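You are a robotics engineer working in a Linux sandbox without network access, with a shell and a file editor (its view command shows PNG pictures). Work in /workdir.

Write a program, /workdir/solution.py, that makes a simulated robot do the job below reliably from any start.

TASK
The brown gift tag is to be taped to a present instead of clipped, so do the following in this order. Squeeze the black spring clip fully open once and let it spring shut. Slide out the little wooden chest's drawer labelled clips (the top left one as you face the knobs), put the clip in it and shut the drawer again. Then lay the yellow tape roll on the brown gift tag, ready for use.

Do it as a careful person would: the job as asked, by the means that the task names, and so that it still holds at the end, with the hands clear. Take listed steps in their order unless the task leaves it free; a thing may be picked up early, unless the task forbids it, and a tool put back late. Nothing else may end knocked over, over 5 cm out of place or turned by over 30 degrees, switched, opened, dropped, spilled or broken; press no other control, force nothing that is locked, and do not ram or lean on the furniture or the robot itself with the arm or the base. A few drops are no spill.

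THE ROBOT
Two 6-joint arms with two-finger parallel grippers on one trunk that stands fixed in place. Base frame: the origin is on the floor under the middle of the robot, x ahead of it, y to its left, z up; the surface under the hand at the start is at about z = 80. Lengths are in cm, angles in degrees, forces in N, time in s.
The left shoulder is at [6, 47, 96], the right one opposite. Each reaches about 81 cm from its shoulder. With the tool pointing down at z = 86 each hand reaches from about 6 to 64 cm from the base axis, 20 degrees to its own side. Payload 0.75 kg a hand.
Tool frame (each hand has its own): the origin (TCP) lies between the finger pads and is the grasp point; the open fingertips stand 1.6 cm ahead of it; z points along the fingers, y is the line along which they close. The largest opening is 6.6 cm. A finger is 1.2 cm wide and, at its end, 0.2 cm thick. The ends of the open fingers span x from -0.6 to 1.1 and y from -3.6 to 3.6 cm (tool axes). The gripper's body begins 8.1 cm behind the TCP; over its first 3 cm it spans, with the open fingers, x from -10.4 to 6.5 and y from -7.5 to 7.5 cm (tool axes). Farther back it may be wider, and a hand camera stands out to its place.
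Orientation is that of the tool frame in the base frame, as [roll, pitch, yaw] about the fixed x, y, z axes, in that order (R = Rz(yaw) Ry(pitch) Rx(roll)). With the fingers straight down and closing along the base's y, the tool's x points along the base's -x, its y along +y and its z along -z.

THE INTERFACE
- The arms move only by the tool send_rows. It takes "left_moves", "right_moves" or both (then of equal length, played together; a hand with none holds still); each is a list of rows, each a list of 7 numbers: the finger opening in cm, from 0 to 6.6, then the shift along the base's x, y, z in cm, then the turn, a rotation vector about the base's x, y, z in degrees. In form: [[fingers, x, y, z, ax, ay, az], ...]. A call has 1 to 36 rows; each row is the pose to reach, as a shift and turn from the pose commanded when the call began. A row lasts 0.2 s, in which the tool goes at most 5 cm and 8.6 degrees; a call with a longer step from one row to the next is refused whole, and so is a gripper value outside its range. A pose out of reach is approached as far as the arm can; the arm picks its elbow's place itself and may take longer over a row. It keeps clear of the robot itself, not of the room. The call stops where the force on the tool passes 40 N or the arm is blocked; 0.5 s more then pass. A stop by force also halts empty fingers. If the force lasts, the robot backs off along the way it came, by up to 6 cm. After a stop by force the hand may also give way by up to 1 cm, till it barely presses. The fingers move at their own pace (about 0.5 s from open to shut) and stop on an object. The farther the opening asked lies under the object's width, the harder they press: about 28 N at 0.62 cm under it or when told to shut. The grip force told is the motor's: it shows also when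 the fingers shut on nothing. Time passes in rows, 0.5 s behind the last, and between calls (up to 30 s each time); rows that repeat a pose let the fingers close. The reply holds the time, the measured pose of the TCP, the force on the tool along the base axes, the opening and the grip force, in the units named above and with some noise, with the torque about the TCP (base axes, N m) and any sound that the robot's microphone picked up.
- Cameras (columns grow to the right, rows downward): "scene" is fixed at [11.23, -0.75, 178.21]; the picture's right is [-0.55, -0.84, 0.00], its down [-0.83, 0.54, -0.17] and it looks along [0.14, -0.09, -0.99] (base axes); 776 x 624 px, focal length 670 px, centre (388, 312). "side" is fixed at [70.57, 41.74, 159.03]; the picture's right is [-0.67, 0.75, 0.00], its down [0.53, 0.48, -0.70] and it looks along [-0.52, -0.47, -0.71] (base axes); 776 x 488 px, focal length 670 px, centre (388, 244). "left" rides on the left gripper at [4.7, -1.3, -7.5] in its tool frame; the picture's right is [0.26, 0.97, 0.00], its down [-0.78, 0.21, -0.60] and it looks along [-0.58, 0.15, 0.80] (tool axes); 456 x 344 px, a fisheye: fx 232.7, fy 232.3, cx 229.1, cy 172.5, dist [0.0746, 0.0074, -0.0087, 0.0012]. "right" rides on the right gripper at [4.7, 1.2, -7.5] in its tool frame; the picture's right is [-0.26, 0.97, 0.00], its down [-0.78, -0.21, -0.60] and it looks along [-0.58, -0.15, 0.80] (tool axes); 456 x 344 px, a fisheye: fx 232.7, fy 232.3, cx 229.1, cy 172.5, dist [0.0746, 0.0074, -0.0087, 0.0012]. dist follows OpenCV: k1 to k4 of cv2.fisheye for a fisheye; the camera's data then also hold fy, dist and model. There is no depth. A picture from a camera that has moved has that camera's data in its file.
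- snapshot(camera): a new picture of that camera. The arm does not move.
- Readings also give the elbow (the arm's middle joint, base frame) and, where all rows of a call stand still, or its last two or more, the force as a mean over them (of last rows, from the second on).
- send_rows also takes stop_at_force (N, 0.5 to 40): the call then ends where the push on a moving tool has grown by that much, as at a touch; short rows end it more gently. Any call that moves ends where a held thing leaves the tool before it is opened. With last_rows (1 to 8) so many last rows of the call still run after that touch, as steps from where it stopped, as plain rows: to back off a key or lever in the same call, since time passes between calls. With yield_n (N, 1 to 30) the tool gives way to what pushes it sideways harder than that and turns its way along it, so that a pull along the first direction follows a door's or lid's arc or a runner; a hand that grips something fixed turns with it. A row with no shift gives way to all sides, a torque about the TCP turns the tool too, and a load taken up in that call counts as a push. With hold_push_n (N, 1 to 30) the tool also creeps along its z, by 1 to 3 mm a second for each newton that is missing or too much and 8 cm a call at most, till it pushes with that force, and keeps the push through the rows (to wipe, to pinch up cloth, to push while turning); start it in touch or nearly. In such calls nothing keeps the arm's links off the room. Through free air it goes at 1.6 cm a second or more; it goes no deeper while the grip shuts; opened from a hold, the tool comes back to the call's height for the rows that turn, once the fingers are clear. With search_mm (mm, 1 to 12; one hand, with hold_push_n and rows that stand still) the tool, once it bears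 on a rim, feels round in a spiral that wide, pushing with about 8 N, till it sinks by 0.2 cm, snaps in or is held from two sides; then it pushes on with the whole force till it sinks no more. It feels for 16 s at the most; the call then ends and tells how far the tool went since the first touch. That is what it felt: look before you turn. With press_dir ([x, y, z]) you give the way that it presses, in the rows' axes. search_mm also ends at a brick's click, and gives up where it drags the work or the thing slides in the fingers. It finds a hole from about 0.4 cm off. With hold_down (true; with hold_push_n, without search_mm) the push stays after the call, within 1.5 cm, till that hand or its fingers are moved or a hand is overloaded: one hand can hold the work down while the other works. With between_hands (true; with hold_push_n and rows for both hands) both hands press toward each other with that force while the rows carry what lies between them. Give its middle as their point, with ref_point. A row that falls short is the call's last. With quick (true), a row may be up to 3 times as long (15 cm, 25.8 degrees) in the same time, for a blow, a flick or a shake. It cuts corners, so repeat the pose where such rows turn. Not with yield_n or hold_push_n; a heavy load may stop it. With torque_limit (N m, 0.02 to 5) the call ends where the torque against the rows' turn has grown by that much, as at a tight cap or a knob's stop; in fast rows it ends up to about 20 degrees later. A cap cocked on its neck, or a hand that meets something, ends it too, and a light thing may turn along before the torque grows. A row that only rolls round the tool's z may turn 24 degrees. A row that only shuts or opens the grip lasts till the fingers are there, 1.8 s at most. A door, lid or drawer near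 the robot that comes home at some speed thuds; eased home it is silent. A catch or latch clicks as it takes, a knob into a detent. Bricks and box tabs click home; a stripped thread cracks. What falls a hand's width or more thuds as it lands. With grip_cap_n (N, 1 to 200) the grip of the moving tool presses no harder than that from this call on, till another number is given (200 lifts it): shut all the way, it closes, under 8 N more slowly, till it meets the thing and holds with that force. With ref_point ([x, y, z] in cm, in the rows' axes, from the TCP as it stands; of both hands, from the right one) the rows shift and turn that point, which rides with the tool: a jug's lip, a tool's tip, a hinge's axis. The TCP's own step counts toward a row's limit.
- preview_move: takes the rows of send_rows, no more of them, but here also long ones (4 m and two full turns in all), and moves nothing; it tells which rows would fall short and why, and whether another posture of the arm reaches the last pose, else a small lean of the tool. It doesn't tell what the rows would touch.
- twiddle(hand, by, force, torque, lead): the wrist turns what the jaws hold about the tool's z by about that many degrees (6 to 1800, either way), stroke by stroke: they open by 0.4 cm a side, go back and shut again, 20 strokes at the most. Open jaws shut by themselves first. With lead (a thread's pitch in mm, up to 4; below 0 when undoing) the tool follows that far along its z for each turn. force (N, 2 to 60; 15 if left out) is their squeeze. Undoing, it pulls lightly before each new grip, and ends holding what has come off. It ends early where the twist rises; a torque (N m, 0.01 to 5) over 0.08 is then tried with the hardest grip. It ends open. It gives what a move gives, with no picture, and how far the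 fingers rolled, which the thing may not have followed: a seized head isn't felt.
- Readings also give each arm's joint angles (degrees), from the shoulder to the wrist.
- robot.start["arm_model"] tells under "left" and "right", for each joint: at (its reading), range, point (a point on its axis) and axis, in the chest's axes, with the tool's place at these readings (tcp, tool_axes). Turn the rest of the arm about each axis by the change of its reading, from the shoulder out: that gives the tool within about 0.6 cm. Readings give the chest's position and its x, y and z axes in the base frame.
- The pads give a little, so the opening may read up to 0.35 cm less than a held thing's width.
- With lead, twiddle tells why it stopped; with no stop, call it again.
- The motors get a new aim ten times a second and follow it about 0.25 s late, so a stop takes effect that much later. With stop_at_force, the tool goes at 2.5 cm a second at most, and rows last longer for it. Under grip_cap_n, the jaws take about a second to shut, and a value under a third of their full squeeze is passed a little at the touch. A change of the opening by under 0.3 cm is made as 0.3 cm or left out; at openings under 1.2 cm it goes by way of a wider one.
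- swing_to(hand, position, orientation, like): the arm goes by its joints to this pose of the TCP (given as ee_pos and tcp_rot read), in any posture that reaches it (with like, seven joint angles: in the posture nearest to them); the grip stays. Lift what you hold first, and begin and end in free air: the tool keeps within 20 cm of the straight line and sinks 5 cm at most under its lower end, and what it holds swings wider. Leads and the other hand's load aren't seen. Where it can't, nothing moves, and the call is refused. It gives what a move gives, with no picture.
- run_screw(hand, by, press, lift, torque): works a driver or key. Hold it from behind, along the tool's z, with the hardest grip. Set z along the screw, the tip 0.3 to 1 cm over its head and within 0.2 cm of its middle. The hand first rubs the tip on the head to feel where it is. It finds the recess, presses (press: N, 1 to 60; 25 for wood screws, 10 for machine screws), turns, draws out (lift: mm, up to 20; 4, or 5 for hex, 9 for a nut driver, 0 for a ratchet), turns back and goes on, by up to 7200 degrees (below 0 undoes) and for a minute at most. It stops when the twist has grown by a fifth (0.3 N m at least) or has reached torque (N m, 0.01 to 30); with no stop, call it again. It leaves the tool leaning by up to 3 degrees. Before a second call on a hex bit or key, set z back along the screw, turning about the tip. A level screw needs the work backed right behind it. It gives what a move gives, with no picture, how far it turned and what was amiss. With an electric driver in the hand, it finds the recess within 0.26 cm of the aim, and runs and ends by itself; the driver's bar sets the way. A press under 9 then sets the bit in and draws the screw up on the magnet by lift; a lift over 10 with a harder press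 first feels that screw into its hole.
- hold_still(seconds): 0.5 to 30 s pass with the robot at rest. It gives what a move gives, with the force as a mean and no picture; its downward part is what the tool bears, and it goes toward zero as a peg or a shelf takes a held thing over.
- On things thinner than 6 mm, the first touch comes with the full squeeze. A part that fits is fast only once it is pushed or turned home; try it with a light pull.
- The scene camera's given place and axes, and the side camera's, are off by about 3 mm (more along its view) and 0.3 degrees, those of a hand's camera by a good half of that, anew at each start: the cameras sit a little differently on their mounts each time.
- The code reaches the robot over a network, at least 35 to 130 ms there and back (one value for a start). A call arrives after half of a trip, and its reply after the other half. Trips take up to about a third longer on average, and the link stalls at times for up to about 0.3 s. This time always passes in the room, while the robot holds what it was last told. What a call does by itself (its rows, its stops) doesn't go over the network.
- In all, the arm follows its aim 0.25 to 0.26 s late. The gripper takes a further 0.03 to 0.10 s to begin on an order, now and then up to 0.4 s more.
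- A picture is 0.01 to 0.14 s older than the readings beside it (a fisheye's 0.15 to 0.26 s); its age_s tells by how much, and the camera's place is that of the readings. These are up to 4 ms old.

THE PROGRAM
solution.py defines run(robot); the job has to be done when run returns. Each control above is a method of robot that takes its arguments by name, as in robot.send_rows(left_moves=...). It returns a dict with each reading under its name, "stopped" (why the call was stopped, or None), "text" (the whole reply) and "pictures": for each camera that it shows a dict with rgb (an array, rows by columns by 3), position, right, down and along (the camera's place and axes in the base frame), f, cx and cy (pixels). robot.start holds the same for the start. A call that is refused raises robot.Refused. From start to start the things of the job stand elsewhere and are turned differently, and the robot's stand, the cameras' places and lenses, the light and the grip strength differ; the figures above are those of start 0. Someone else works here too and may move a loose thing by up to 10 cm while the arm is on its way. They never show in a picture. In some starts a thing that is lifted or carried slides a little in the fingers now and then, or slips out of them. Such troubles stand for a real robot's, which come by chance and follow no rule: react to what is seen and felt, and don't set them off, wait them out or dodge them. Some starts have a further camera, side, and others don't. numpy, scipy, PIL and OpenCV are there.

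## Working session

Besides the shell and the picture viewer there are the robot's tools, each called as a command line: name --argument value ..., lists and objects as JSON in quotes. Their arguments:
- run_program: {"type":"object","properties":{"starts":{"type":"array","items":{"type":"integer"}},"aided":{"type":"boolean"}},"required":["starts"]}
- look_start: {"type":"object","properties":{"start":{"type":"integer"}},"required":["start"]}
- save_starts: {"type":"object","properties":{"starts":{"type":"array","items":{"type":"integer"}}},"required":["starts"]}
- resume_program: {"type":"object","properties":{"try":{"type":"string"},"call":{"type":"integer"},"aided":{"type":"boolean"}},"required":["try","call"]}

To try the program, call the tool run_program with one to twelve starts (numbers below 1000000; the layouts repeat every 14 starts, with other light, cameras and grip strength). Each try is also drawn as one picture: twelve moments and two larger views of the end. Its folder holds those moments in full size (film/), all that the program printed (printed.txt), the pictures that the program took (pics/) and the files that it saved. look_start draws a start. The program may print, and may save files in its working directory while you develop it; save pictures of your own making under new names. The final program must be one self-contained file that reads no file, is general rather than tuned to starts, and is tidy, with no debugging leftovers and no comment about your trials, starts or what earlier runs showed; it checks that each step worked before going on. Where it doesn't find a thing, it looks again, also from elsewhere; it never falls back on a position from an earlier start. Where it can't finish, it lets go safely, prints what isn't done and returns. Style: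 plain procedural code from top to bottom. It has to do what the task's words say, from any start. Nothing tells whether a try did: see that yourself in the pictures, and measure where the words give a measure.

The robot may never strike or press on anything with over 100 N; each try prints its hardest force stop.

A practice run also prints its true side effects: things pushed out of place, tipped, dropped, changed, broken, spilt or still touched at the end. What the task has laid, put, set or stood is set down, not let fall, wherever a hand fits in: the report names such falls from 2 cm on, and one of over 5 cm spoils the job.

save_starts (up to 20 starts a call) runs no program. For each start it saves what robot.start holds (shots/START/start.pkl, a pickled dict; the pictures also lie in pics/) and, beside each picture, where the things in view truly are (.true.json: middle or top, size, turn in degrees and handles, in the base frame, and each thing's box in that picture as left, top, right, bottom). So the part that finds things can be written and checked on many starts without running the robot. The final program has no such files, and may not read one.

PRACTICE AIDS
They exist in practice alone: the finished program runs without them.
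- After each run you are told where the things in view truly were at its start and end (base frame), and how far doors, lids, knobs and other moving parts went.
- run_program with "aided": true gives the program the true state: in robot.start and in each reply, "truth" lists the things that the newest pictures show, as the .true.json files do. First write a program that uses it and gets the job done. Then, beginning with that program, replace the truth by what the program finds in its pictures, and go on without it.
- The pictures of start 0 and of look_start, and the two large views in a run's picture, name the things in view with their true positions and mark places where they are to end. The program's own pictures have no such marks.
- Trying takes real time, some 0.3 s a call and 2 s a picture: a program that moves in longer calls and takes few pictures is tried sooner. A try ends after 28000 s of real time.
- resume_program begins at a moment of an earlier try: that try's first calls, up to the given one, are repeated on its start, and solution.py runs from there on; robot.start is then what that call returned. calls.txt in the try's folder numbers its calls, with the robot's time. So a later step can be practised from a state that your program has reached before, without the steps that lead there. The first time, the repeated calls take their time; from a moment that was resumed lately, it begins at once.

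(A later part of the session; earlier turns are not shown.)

run_program --starts '[71,78,79,80,81,90]' --aided true

```text
start 71: the program ran to its end; ended at 443 s after 252 calls; force stops 0; side effects: none; picture: runs/019_start71/film.png
truly, at the start (base frame, cm): spring clip jaw middle [29.1, 21.0, 81.2], turned to -0.0 degrees (shut 0.0, open 28.0); clips drawer middle [56.6, 5.8, 90.9], slid to 0.0 (shut 0.0, open 10.5); spring clip middle [29.1, 21.0, 80.6], turned -90.0 degrees; yellow paper tape roll middle [28.4, 1.0, 80.7], turned -114.0 degrees; kraft gift tag middle [29.0, 21.0, 80.0], turned -90.0 degrees; wiping cloth middle [34.3, -32.7, 80.3], its own corners [[23.6, -23.0, 80.4], [24.4, -42.7, 80.3], [44.3, -42.0, 80.3], [43.5, -22.3, 80.4]], 100% lying open; scrap dish middle [52.5, 18.5, 81.5], turned -90.0 degrees; bent tweezers middle [57.7, 33.3, 81.0], turned 7.0 degrees; tweezers leg middle [57.3, 33.9, 80.7], turned to -0.0 degrees (shut 0.0, open 4.0)
truly, at the end (base frame, cm): spring clip jaw middle [57.6, 5.2, 89.2], turned to -0.0 degrees (shut 0.0, open 28.0); clips drawer middle [56.6, 5.6, 90.9], slid to -0.0 (shut 0.0, open 10.5); spring clip middle [57.4, 5.1, 89.8], turned 105.0 degrees; yellow paper tape roll middle [28.9, 21.2, 80.8], turned 149.0 degrees; kraft gift tag middle [29.0, 21.0, 80.0], turned -90.0 degrees; wiping cloth middle [34.3, -32.7, 80.3], its own corners [[23.6, -23.0, 80.4], [24.4, -42.7, 80.3], [44.3, -42.0, 80.3], [43.5, -22.3, 80.4]], 100% lying open; big acorn mask middle [52.2, 52.5, 80.2], turned -80.0 degrees; slim acorn mask middle [54.7, 51.8, 80.2], turned -80.0 degrees; round acorn mask middle [55.9, 50.1, 80.2], turned -80.0 degrees; bent tweezers middle [57.7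, 33.3, 81.0], turned 7.0 degrees; tweezers leg middle [57.3, 33.9, 80.7], turned to -0.0 degrees (shut 0.0, open 4.0); beech leaf mask middle [58.4, 48.2, 80.2], turned -80.0 degrees; leaf card middle [58.0, 51.1, 80.2], turned -80.0 degrees; birch leaf mask middle [59.0, 52.2, 80.2], turned -80.0 degrees; thread drawer middle [56.7, -16.0, 90.9], slid to 0.0 (shut 0.0, open 10.5); scrap dish middle [52.5, 18.5, 81.5], turned -90.0 degrees
truly, parts that move: spring clip jaw turns from 0 (shut) to 28 (open) degrees: -0 at the start, -0 to 28 on the way, -0 at the end; clips drawer slides from 0 (shut) to 105 (open) mm: 0 at the start, 0 to 102.9 on the way, -0 at the end; tweezers leg turns from 0 (shut) to 4 (open) degrees: -0 at the start, -0 to -0 on the way, -0 at the end; buttons drawer slides from 0 (shut) to 105 (open) mm: 0 at the start, 0 to 0.1 on the way, 0.1 at the end; thread drawer slides from 0 (shut) to 105 (open) mm: 0 at the start, 0 to 0 on the way, 0 at the end; magnets drawer slides from 0 (shut) to 105 (open) mm: 0 at the start, 0 to 0.1 on the way, 0.1 at the end; masks drawer slides from 0 (shut) to 105 (open) mm: 0 at the start, 0 to 0 on the way, 0 at the end; blocks drawer slides from 0 (shut) to 105 (open) mm: 0 at the start, 0 to 0.1 on the way, 0.1 at the end
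FAULT ('side', -35, 3)
While squeezing the clip: INJECTED side.
While squeezing the clip: the left hand cannot get at the clip.
The job is done.
cpu 28 s, 253 calls

start 78: the program ran to its end; ended at 258 s after 148 calls; force stops 0; side effects: none; picture: runs/019_start78/film.png
truly, at the start (base frame, cm): spring clip jaw middle [29.1, 26.0, 81.2], turned to -0.0 degrees (shut 0.0, open 28.0); clips drawer middle [56.6, 10.8, 90.9], slid to 0.0 (shut 0.0, open 10.5); spring clip middle [29.1, 26.0, 80.6], turned -90.0 degrees; yellow paper tape roll middle [37.2, -5.9, 80.7], turned -154.0 degrees; kraft gift tag middle [29.0, 26.0, 80.0], turned -90.0 degrees; wiping cloth middle [34.3, -27.7, 80.3], its own corners [[23.6, -18.0, 80.4], [24.4, -37.7, 80.3], [44.3, -37.0, 80.3], [43.5, -17.3, 80.4]], 100% lying open; scrap dish middle [52.5, 23.5, 81.5], turned -90.0 degrees
truly, at the end (base frame, cm): spring clip jaw middle [57.3, 9.6, 90.2], turned to -0.0 degrees (shut 0.0, open 28.0); clips drawer middle [56.7, 10.6, 90.9], slid to -0.0 (shut 0.0, open 10.5); inside of the clips drawer top [58.8, 10.6, 89.1], turned -90.0 degrees; yellow paper tape roll middle [29.1, 25.9, 80.8], turned -143.0 degrees; kraft gift tag middle [29.0, 26.0, 80.0], turned -90.0 degrees; wiping cloth middle [34.3, -27.7, 80.3], its own corners [[23.6, -18.0, 80.4], [24.4, -37.7, 80.3], [44.3, -37.0, 80.3], [43.5, -17.3, 80.4]], 100% lying open; bent tweezers middle [57.7, 38.3, 81.0], turned 7.0 degrees; tweezers leg middle [57.3, 38.9, 80.7], turned to -0.0 degrees (shut 0.0, open 4.0); big acorn mask middle [52.2, 57.5, 80.2], turned -80.0 degrees; scrap dish middle [52.5, 23.5, 81.5], turned -90.0 degrees; round acorn mask middle [55.9, 55.1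, 80.2], turned -80.0 degrees; beech leaf mask middle [58.4, 53.2, 80.2], turned -80.0 degrees; leaf card middle [58.0, 56.1, 80.2], turned -80.0 degrees; woodgrain stamp middle [62.0, 33.2, 80.4], turned -87.0 degrees; birch leaf mask middle [59.0, 57.2, 80.2], turned -80.0 degrees
truly, parts that move: spring clip jaw turns from 0 (shut) to 28 (open) degrees: -0 at the start, -0 to 28 on the way, -0 at the end; clips drawer slides from 0 (shut) to 105 (open) mm: 0 at the start, 0 to 101.2 on the way, -0 at the end; tweezers leg turns from 0 (shut) to 4 (open) degrees: -0 at the start, -0 to -0 on the way, -0 at the end; buttons drawer slides from 0 (shut) to 105 (open) mm: 0 at the start, 0 to 0 on the way, 0 at the end; thread drawer slides from 0 (shut) to 105 (open) mm: 0 at the start, 0 to 0.1 on the way, 0.1 at the end; magnets drawer slides from 0 (shut) to 105 (open) mm: 0 at the start, 0 to 0 on the way, 0 at the end; masks drawer slides from 0 (shut) to 105 (open) mm: 0 at the start, 0 to 0 on the way, 0 at the end; blocks drawer slides from 0 (shut) to 105 (open) mm: 0 at the start, 0 to 0 on the way, 0 at the end
FAULT ('peek',)
peek 0.53
peek 0.49
peek 0.58
peek 0.88
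peek 0.65
peek 0.66
The job is done.
cpu 19 s, 149 calls

start 79: the program ran to its end; ended at 261 s after 166 calls; force stops 0; side effects: none; picture: runs/019_start79/film.png
truly, at the start (base frame, cm): spring clip jaw middle [34.1, 26.0, 81.2], turned to -0.0 degrees (shut 0.0, open 28.0); clips drawer middle [61.6, 10.8, 90.9], slid to 0.0 (shut 0.0, open 10.5); spring clip middle [34.1, 26.0, 80.6], turned -90.0 degrees; yellow paper tape roll middle [43.3, -0.3, 80.7], turned -104.0 degrees; kraft gift tag middle [34.0, 26.0, 80.0], turned -90.0 degrees; wiping cloth middle [39.3, -27.7, 80.3], its own corners [[28.6, -18.0, 80.4], [29.4, -37.7, 80.3], [49.3, -37.0, 80.3], [48.5, -17.3, 80.4]], 100% lying open; scrap dish middle [57.5, 23.5, 81.5], turned -90.0 degrees
truly, at the end (base frame, cm): spring clip jaw middle [34.2, 26.2, 81.2], turned to -0.0 degrees (shut 0.0, open 28.0); clips drawer middle [51.9, 10.7, 90.9], slid to 9.56 (shut 0.0, open 10.5); spring clip middle [34.2, 26.2, 80.6], turned -91.0 degrees; inside of the clips drawer top [54.0, 10.7, 89.1], turned -90.0 degrees; yellow paper tape roll middle [43.3, -0.3, 80.7], turned -104.0 degrees; kraft gift tag middle [34.0, 26.0, 80.0], turned -90.0 degrees; wiping cloth middle [39.3, -27.7, 80.3], its own corners [[28.6, -18.0, 80.4], [29.4, -37.7, 80.3], [49.3, -37.0, 80.3], [48.5, -17.3, 80.4]], 100% lying open; big acorn mask middle [57.2, 57.5, 80.2], turned -80.0 degrees; bent tweezers middle [62.7, 38.3, 81.0], turned 7.0 degrees; scrap dish middle [57.5, 23.5, 81.5], turned -90.0 degrees; tweezers leg middle [62.3, 38.9, 80.7], turned to -0.0 degrees (shut 0.0, open 4.0)
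truly, parts that move: spring clip jaw turns from 0 (shut) to 28 (open) degrees: -0 at the start, -0 to 28 on the way, -0 at the end; clips drawer slides from 0 (shut) to 105 (open) mm: 0 at the start, 0 to 103.8 on the way, 95.6 at the end; tweezers leg turns from 0 (shut) to 4 (open) degrees: -0 at the start, -0 to -0 on the way, -0 at the end; buttons drawer slides from 0 (shut) to 105 (open) mm: 0 at the start, 0 to 0 on the way, 0 at the end; thread drawer slides from 0 (shut) to 105 (open) mm: 0 at the start, 0 to 0.1 on the way, 0.1 at the end; magnets drawer slides from 0 (shut) to 105 (open) mm: 0 at the start, 0 to 0 on the way, 0 at the end; masks drawer slides from 0 (shut) to 105 (open) mm: 0 at the start, 0 to 0.1 on the way, 0.1 at the end; blocks drawer slides from 0 (shut) to 105 (open) mm: 0 at the start, 0 to 0 on the way, 0 at the end
FAULT ('peek',)
peek 0.53
peek 0.47
While opening the drawer: the left hand has no clear way.
peek 0.49
peek 0.47
While opening the drawer: the left hand has no clear way.
peek 0.51
peek 0.48
While opening the drawer: the left hand has no clear way.
peek 0.46
peek 0.50
While opening the drawer: the left hand has no clear way.
peek 0.51
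peek 0.53
While opening the drawer: the left hand has no clear way.
peek 0.51
peek 0.51
While opening the drawer: the left hand has no clear way.
Not done: opening the drawer, putting the clip into the drawer, shutting the drawer, laying the tape on the tag.
cpu 16 s, 167 calls

start 80: the program ran to its end; ended at 272 s after 167 calls; force stops 0; side effects: none; picture: runs/019_start80/film.png
truly, at the start (base frame, cm): spring clip jaw middle [29.1, 21.0, 81.2], turned to -0.0 degrees (shut 0.0, open 28.0); clips drawer middle [56.6, 5.8, 90.9], slid to 0.0 (shut 0.0, open 10.5); spring clip middle [29.1, 21.0, 80.6], turned -90.0 degrees; yellow paper tape roll middle [44.4, -9.5, 80.7], turned 138.0 degrees; kraft gift tag middle [29.0, 21.0, 80.0], turned -90.0 degrees; buttons drawer middle [56.6, -5.0, 90.9], slid to 0.0 (shut 0.0, open 10.5); thread drawer middle [56.6, -15.8, 90.9], slid to 0.0 (shut 0.0, open 10.5); scrap dish middle [52.5, 18.5, 81.5], turned -90.0 degrees; little drawer chest middle [59.0, -5.0, 88.2], turned -90.0 degrees; magnets drawer middle [56.6, -5.0, 83.0], slid to 0.0 (shut 0.0, open 10.5); wiping cloth middle [34.3, -32.7, 80.3], its own corners [[23.6, -23.0, 80.4], [24.4, -42.7, 80.3], [44.3, -42.0, 80.3], [43.5, -22.3, 80.4]], 100% lying open; masks drawer middle [56.6, -15.8, 83.0], slid to 0.0 (shut 0.0, open 10.5); blocks drawer middle [56.6, 5.8, 83.0], slid to 0.0 (shut 0.0, open 10.5)
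truly, at the end (base frame, cm): spring clip jaw middle [29.0, 21.0, 81.2], turned to -0.0 degrees (shut 0.0, open 28.0); clips drawer middle [46.9, 5.7, 90.9], slid to 9.64 (shut 0.0, open 10.5); spring clip middle [29.0, 21.0, 80.6], turned -91.0 degrees; inside of the clips drawer top [48.9, 5.7, 89.1], turned -90.0 degrees; yellow paper tape roll middle [44.4, -9.5, 80.7], turned 138.0 degrees; kraft gift tag middle [29.0, 20.9, 80.0], turned -90.0 degrees; wiping cloth middle [34.3, -32.7, 80.3], its own corners [[23.6, -23.0, 80.4], [24.4, -42.7, 80.3], [44.3, -42.0, 80.3], [43.5, -22.3, 80.4]], 100% lying open; bent tweezers middle [57.7, 33.3, 81.0], turned 7.0 degrees; tweezers leg middle [57.3, 33.9, 80.7], turned to -0.0 degrees (shut 0.0, open 4.0); beech leaf mask middle [58.4, 48.2, 80.2], turned -80.0 degrees; leaf card middle [58.0, 51.1, 80.2], turned -80.0 degrees; birch leaf mask middle [59.0, 52.2, 80.2], turned -80.0 degrees; thread drawer middle [56.6, -15.8, 90.9], slid to 0.0 (shut 0.0, open 10.5); scrap dish middle [52.5, 18.5, 81.5], turned -90.0 degrees
truly, parts that move: spring clip jaw turns from 0 (shut) to 28 (open) degrees: -0 at the start, -0 to 28 on the way, -0 at the end; clips drawer slides from 0 (shut) to 105 (open) mm: 0 at the start, 0 to 102.6 on the way, 96.4 at the end; buttons drawer slides from 0 (shut) to 105 (open) mm: 0 at the start, 0 to 0 on the way, 0 at the end; thread drawer slides from 0 (shut) to 105 (open) mm: 0 at the start, 0 to 0 on the way, 0 at the end; magnets drawer slides from 0 (shut) to 105 (open) mm: 0 at the start, 0 to 0 on the way, 0 at the end; masks drawer slides from 0 (shut) to 105 (open) mm: 0 at the start, 0 to 0.1 on the way, 0.1 at the end; blocks drawer slides from 0 (shut) to 105 (open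) mm: 0 at the start, 0 to 0 on the way, 0 at the end; tweezers leg turns from 0 (shut) to 4 (open) degrees: -0 at the start, -0 to -0 on the way, -0 at the end
FAULT ('peek',)
peek 0.61
peek 0.40
While opening the drawer: the left hand has no clear way.
peek 0.61
peek 0.38
While opening the drawer: the left hand has no clear way.
peek 0.61
peek 0.38
While opening the drawer: the left hand has no clear way.
peek 0.61
peek 0.36
While opening the drawer: the left hand has no clear way.
peek 0.61
peek 0.39
While opening the drawer: the left hand has no clear way.
peek 0.62
peek 0.38
While opening the drawer: the left hand has no clear way.
Not done: opening the drawer, putting the clip into the drawer, shutting the drawer, laying the tape on the tag.
cpu 17 s, 168 calls

start 81: the program ran to its end; ended at 259 s after 158 calls; force stops 0; side effects: none; picture: runs/019_start81/film.png
truly, at the start (base frame, cm): spring clip jaw middle [29.1, 16.0, 81.2], turned to -0.0 degrees (shut 0.0, open 28.0); clips drawer middle [56.6, 0.8, 90.9], slid to 0.0 (shut 0.0, open 10.5); spring clip middle [29.1, 16.0, 80.6], turned -90.0 degrees; yellow paper tape roll middle [23.8, -6.9, 80.7], turned 12.0 degrees; kraft gift tag middle [29.0, 16.0, 80.0], turned -90.0 degrees; buttons drawer middle [56.6, -10.0, 90.9], slid to 0.0 (shut 0.0, open 10.5); thread drawer middle [56.6, -20.8, 90.9], slid to 0.0 (shut 0.0, open 10.5); little drawer chest middle [59.0, -10.0, 88.2], turned -90.0 degrees; magnets drawer middle [56.6, -10.0, 83.0], slid to 0.0 (shut 0.0, open 10.5); scrap dish middle [52.5, 13.5, 81.5], turned -90.0 degrees; blocks drawer middle [56.6, 0.8, 83.0], slid to 0.0 (shut 0.0, open 10.5); masks drawer middle [56.6, -20.8, 83.0], slid to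 0.0 (shut 0.0, open 10.5)
truly, at the end (base frame, cm): spring clip jaw middle [29.1, 16.2, 81.2], turned to -0.0 degrees (shut 0.0, open 28.0); clips drawer middle [47.0, 0.6, 90.9], slid to 9.48 (shut 0.0, open 10.5); spring clip middle [29.1, 16.2, 80.6], turned -90.0 degrees; inside of the clips drawer top [49.0, 0.6, 89.1], turned -90.0 degrees; yellow paper tape roll middle [23.8, -6.9, 80.7], turned 12.0 degrees; kraft gift tag middle [29.0, 16.0, 80.0], turned -90.0 degrees; wiping cloth middle [34.3, -37.7, 80.3], its own corners [[23.6, -28.0, 80.4], [24.4, -47.7, 80.3], [44.3, -47.0, 80.3], [43.5, -27.3, 80.4]], 100% lying open; big acorn mask middle [52.2, 47.5, 80.2], turned -80.0 degrees; round acorn mask middle [55.9, 45.1, 80.2], turned -80.0 degrees; thread drawer middle [56.6, -20.9, 90.9], slid to 0.0 (shut 0.0, open 10.5); leaf card middle [58.0, 46.1, 80.2], turned -80.0 degrees; beech leaf mask middle [58.4, 43.2, 80.2], turned -80.0 degrees; bent tweezers middle [57.7, 28.3, 81.0], turned 7.0 degrees; birch leaf mask middle [59.0, 47.2, 80.2], turned -80.0 degrees; tweezers leg middle [57.3, 28.9, 80.7], turned to -0.0 degrees (shut 0.0, open 4.0); maple leaf mask middle [62.6, 44.8, 80.2], turned -80.0 degrees
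truly, parts that move: spring clip jaw turns from 0 (shut) to 28 (open) degrees: -0 at the start, -0 to 28 on the way, -0 at the end; clips drawer slides from 0 (shut) to 105 (open) mm: 0 at the start, 0 to 104.2 on the way, 94.8 at the end; buttons drawer slides from 0 (shut) to 105 (open) mm: 0 at the start, 0 to 0 on the way, 0 at the end; thread drawer slides from 0 (shut) to 105 (open) mm: 0 at the start, 0 to 0 on the way, 0 at the end; magnets drawer slides from 0 (shut) to 105 (open) mm: 0 at the start, 0 to 0 on the way, 0 at the end; blocks drawer slides from 0 (shut) to 105 (open) mm: 0 at the start, 0 to 0 on the way, 0 at the end; masks drawer slides from 0 (shut) to 105 (open) mm: 0 at the start, 0 to 0 on the way, 0 at the end; tweezers leg turns from 0 (shut) to 4 (open) degrees: -0 at the start, -0 to -0 on the way, -0 at the end
FAULT ('peek',)
peek 0.67
peek 0.35
While opening the drawer: the left hand has no clear way.
peek 0.62
peek 0.47
While opening the drawer: the left hand has no clear way.
peek 0.59
peek 0.36
While opening the drawer: the left hand has no clear way.
peek 0.59
peek 0.36
While opening the drawer: the left hand has no clear way.
peek 0.60
peek 0.36
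While opening the drawer: the left hand has no clear way.
peek 0.59
peek 0.36
While opening the drawer: the left hand has no clear way.
Not done: opening the drawer, putting the clip into the drawer, shutting the drawer, laying the tape on the tag.
cpu 17 s, 159 calls

start 90: the program ran to its end; ended at 272 s after 165 calls; force stops 0; side effects: none; picture: runs/019_start90/film.png
truly, at the start (base frame, cm): spring clip jaw middle [34.1, 16.0, 81.2], turned to -0.0 degrees (shut 0.0, open 28.0); clips drawer middle [61.6, 0.8, 90.9], slid to 0.0 (shut 0.0, open 10.5); spring clip middle [34.1, 16.0, 80.6], turned -90.0 degrees; yellow paper tape roll middle [29.1, -11.6, 80.7], turned -164.0 degrees; kraft gift tag middle [34.0, 16.0, 80.0], turned -90.0 degrees; buttons drawer middle [61.6, -10.0, 90.9], slid to 0.0 (shut 0.0, open 10.5); scrap dish middle [57.5, 13.5, 81.5], turned -90.0 degrees; thread drawer middle [61.6, -20.8, 90.9], slid to 0.0 (shut 0.0, open 10.5)
truly, at the end (base frame, cm): spring clip jaw middle [34.0, 16.1, 81.2], turned to -0.0 degrees (shut 0.0, open 28.0); clips drawer middle [52.1, 0.6, 90.9], slid to 9.43 (shut 0.0, open 10.5); spring clip middle [34.0, 16.1, 80.6], turned -90.0 degrees; inside of the clips drawer top [54.1, 0.7, 89.1], turned -90.0 degrees; yellow paper tape roll middle [29.1, -11.6, 80.7], turned -164.0 degrees; kraft gift tag middle [34.0, 16.0, 80.0], turned -90.0 degrees; wiping cloth middle [39.3, -37.7, 80.3], its own corners [[28.6, -28.0, 80.4], [29.4, -47.8, 80.3], [49.3, -47.0, 80.3], [48.5, -27.3, 80.4]], 100% lying open; thread drawer middle [61.6, -20.8, 90.9], slid to 0.0 (shut 0.0, open 10.5)
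truly, parts that move: spring clip jaw turns from 0 (shut) to 28 (open) degrees: -0 at the start, -0 to 28 on the way, -0 at the end; clips drawer slides from 0 (shut) to 105 (open) mm: 0 at the start, 0 to 103 on the way, 94.3 at the end; buttons drawer slides from 0 (shut) to 105 (open) mm: 0 at the start, 0 to 0 on the way, 0 at the end; thread drawer slides from 0 (shut) to 105 (open) mm: 0 at the start, 0 to 0 on the way, 0 at the end; blocks drawer slides from 0 (shut) to 105 (open) mm: 0 at the start, 0 to 0 on the way, 0 at the end; magnets drawer slides from 0 (shut) to 105 (open) mm: 0 at the start, 0 to 0 on the way, 0 at the end; masks drawer slides from 0 (shut) to 105 (open) mm: 0 at the start, 0 to 0 on the way, 0 at the end; tweezers leg turns from 0 (shut) to 4 (open) degrees: -0 at the start, -0 to -0 on the way, -0 at the end
FAULT ('peek',)
peek 0.55
peek 0.49
While opening the drawer: the left hand has no clear way.
peek 0.56
peek 0.49
While opening the drawer: the left hand has no clear way.
peek 0.56
peek 0.48
While opening the drawer: the left hand has no clear way.
peek 0.58
peek 0.49
While opening the drawer: the left hand has no clear way.
peek 0.54
peek 0.49
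While opening the drawer: the left hand has no clear way.
peek 0.52
peek 0.49
While opening the drawer: the left hand has no clear way.
Not done: opening the drawer, putting the clip into the drawer, shutting the drawer, laying the tape on the tag.
cpu 17 s, 166 calls
```

```bash
cd /workdir && ls . src dev runs | head -120 && wc -l src/*.py && cat dev/build.sh && cat dev/wrap.py
```

```text
.:
__pycache__
dev
pics
runs
shots
solution.py
src
start0

dev:
a1.pkl
a1.py
a2.pkl
a2.py
a3.py
a4.py
a5.py
b1.py
b2.py
base.py
build.sh
c.png
cal_fing.py
cal_fing2.py
cam.py
colours.py
crop.py
e1.py
e2.py
e3.py
e4.py
e5.py
ed.py
fit1.py
fit2.py
fit3.py
fit4.py
fit5.py
fits.py
head.py
kin.py
lag.pkl
lag.py
lag2.py
lagfit.py
lib0.py
m1.png
m2.png
m3.png
m4.png
mont.py
noise.py
ortho.py
reach.py
src_v1
src_v2
sum.sh
summ.py
t_dr.py
t_dr2.py
t_edge.py
t_fp.py
t_map.py
t_on.py
t_place.py
t_spot.py
tr.py
v.png
v1.png
v2.png
view.py
wrap.py
zoom.py

runs:
002_start1
003_start1
004_start1
005_start1
006_start1
007_start0
007_start2
007_start3
007_start5
007_start6
007_start7
008_start1
009_start20
009_start21
009_start22
009_start23
009_start24
009_start25
010_start28
010_start30
010_start31
010_start32
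010_start33
010_start34
010_start39
011_start40
011_start41
011_start42
011_start43
011_start44
011_start48
012_start34
012_start39
012_start40
012_start44
012_start45
012_start46
013_start50
013_start51
013_start52
013_start53
013_start54
013_start55
013_start56
   77 src/00_head.py
  149 src/10_geom.py
  157 src/20_move.py
   81 src/25_plan.py
  136 src/30_see.py
  193 src/40_find.py
  146 src/45_take.py
  191 src/50_job.py
 1130 total
cd /workdir; cat src/*.py > solution.py; sed "s/%FAULTS%/${1:-[]}/" dev/wrap.py >> solution.py; python -m py_compile solution.py && wc -l solution.py


# ---- dev harness: records every call
import pickle as _pk, time as _tm, traceback as _tb
np.set_printoptions(precision=2,suppress=True,linewidth=200)
_TR=[]; _FITS=[]; _S={}
def _where(): return [x.name for x in _tb.extract_stack()[:-2] if x.filename.endswith('solution.py') and x.name not in('run','g','w','<module>','<lambda>','<genexpr>','<listcomp>')]
def _tr(*a): _TR.append('%3d '%(len(_S['L'].log)-1)+' '.join(str(x) for x in a))
class _Log:
    def __init__(s, robot):
        s._r=robot; s.start=robot.start; s.Refused=robot.Refused; s.log=[('start',{},s._strip(robot.start))]; s.truth={}
    def _strip(s,r):
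        r=dict(r); t=r.pop('text',None); r['text']=t if r.get('stopped') or (t and ('sound' in t.lower() or 'heard' in t.lower())) else None
        r['pictures']={c:{k:v for k,v in p.items() if k!='rgb'} for c,p in r.get('pictures',{}).items()}
        return r
    def __getattr__(s,n):
        f=getattr(s._r,n)
        def g(**k):
            r=_inject(s,n,f,k) if _FAULTS else f(**k); q=s._strip(r); q['where']=_where()
            s.log.append((n,k,q))
            for t in r.get('truth') or []: s.truth[t['name']]=t
            if r.get('stopped'): _tr('STOPPED',q['where'],r['stopped'])
            return r
        return g
_FAULTS=dict(%FAULTS%)
def _inject(s,n,f,k):
    """fault = (job, which carrying move of that job, share of its rows)"""
    if 'fault' not in _S:
        import os; _S['fault']=_FAULTS.get(int(os.getcwd().split('start')[-1]) if 'start' in os.getcwd() else -1) or list(_FAULTS.values())[int(abs(s.start['pictures']['scene']['position'][0])*1000+abs(s.start['left_ee_pos'][0])*100)%len(_FAULTS)]; _S['count']=0
        print('FAULT',_S['fault'])
    if _S['fault'] and _S['fault'][0] in('roll','side','peek'): return f(**k)
    key=[a for a in k if a.endswith('_moves')]; wh=_where(); F=_S['fault']
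    if F and key and k[key[0]][0][0]==0 and wh[0]==F[0] and 'move' in wh and 'slide_drawer' not in wh and 'relay' not in wh and len(k[key[0]])>5:
        _S['count']+=1
        if _S['count']==F[1]:
            _S['fault']=None; rows=k[key[0]]; m=max(1,int((len(rows)-2)*F[2])); side=key[0][:-6]
            o=5.6 if F[0]=='lay_tape' else 4.2
            r=f(**{key[0]:rows[:m]+[[o]+x[1:] for x in rows[m:m+2]]+[[o]+rows[m+1][1:]]*2}); print('dropped at',r[side+'_ee_pos'])
            r=f(**{key[0]:[[0,0,0,0,0,0,0]]*3}); r['stopped']='the held thing left the tool'
            _S['resync']=side; return r
    return f(**k)
def _hook(name,after):
    f=globals()[name]
    def w(*a,**k):
        r=f(*a,**k); after(r,*a,**k); return r
    globals()[name]=w
def _fit(r,view,image,body,*a,**k):
    wh=_where()
    if 'best_fit' in wh: return
    n=[n for n,b in dict(clip=CLIP['shape'],tape=TAPE['shape'],tag=TAG['shape'],labels=LABELS['shape'],own=OWN_LABEL,other=OTHER_LABELS).items() if b is body]
    n=n[0] if n else 'fingers'
    _FITS.append((len(_S['L'].log)-1,n,r[0],r[1],view['pose'],np.packbits(view['hidden']),wh))
    _tr('fit',wh[0],n,'%.2f'%r[0],None if r[1] is None else gap(np.eye(4),r[1]))
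def _mv(r,hand,target,*a,**k):
    wh=_where(); n=hand['name']
    if 'go' not in wh: _tr('move',wh[-1],n,'to',target[:3,3],'miss',gap(target,hand['pose']),'F',_S['L'].log[-1][2][n+'_contact_force'])
def _go(r,hand,target,*a,**k):
    L=_S['L'].log; c=0
    while L[-1-c][2].get('where',[''])[-3:]==['go','move','send'] and len(L)-1-c>_S.get('lastgo',0): c+=1
    _S['lastgo']=len(L)-1
    _tr('go',_where()[-1],hand['name'],'to',target[:3,3],'calls',c,'miss',gap(target,hand['pose']))
_hook('align',_fit); _hook('best_fit',_fit); _hook('move',_mv); _hook('go',_go)
_hook('set_grip',lambda r,hand,o,f=200:_tr('grip',_where()[-1],hand['name'],o,f,'->',hand['opening'],_S['L'].log[-1][2][hand['name']+'_grasp_force'],[(t['name'],t['now']) for t in _S['L'].truth.values() if t['name'] in('spring clip jaw','clips drawer')]))
_hook('see_drawer',lambda r,hand,world:_tr('drawer out %.2f'%world['out'],world['chest'][:3,3]))
_hook('survey',lambda r,hand,world:_tr('chest',gap(np.eye(4),world['chest']),hand['bias']))
_hook('place_in_drawer',lambda r,hand,world:_tr('in drawer',r[:3,3],r[:3,2],'room',clearance(world,apply(r,laden_points(hand,hand['opening']+.6)))))
_phc=close_in_on_levers
def close_in_on_levers(world):
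    F=_S.get('fault')
    if F and F[0]=='roll':
        _S['fault']=None; left=world['hands'][0]
        travel(left,world,frame(free_places(world,TAPE)[0]+[0,4,F[2]],rot([-F[1],0,0]))@inv(left['load']['pose']))
        left['load']=None; set_grip(left,WIDE); raise Setback('INJECTED drop')
    _phc(world)
    if F and F[0]=='side':
        _S['fault']=None; left,right=world['hands']
        set_grip(right,0,3); left['load']=None; set_grip(left,WIDE); withdraw(left); park(left,world)
        goal=frame([30,F[2],81.9],rot([0,0,F[1]])@rot([-90,0,0]))@PINCH
        go(right,moved(goal,[0,0,3]),1); go(right,goal,.3,.5); set_grip(right,4); withdraw(right); raise Setback('INJECTED side')
def _peek(r,world):
    if (_S.get('fault') or [0])[0]=='peek':
        for v in drawer_views(world): print('peek %.2f'%find(v,CLIP,apply(drawer_pose(world),[8,0,DRAWER_FLOOR]),[5,4])[0])
_hook('open_drawer',_peek); _hook('stow_clip',_peek)
_print=print
def print(*a): _print(*a); _tr('PRINT',*a)
_run=run
def run(robot):
    L=_S['L']=_Log(robot); t=_tm.process_time()
    try: _run(L)
    finally:
        _pk.dump(L.log,open('log.pkl','wb')); _pk.dump(_FITS,open('fits.pkl','wb')); open('trace.txt','w').write('\n'.join(_TR)+'\n')
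        _print('cpu %.0f s, %d calls'%(_tm.process_time()-t,len(L.log)))
```

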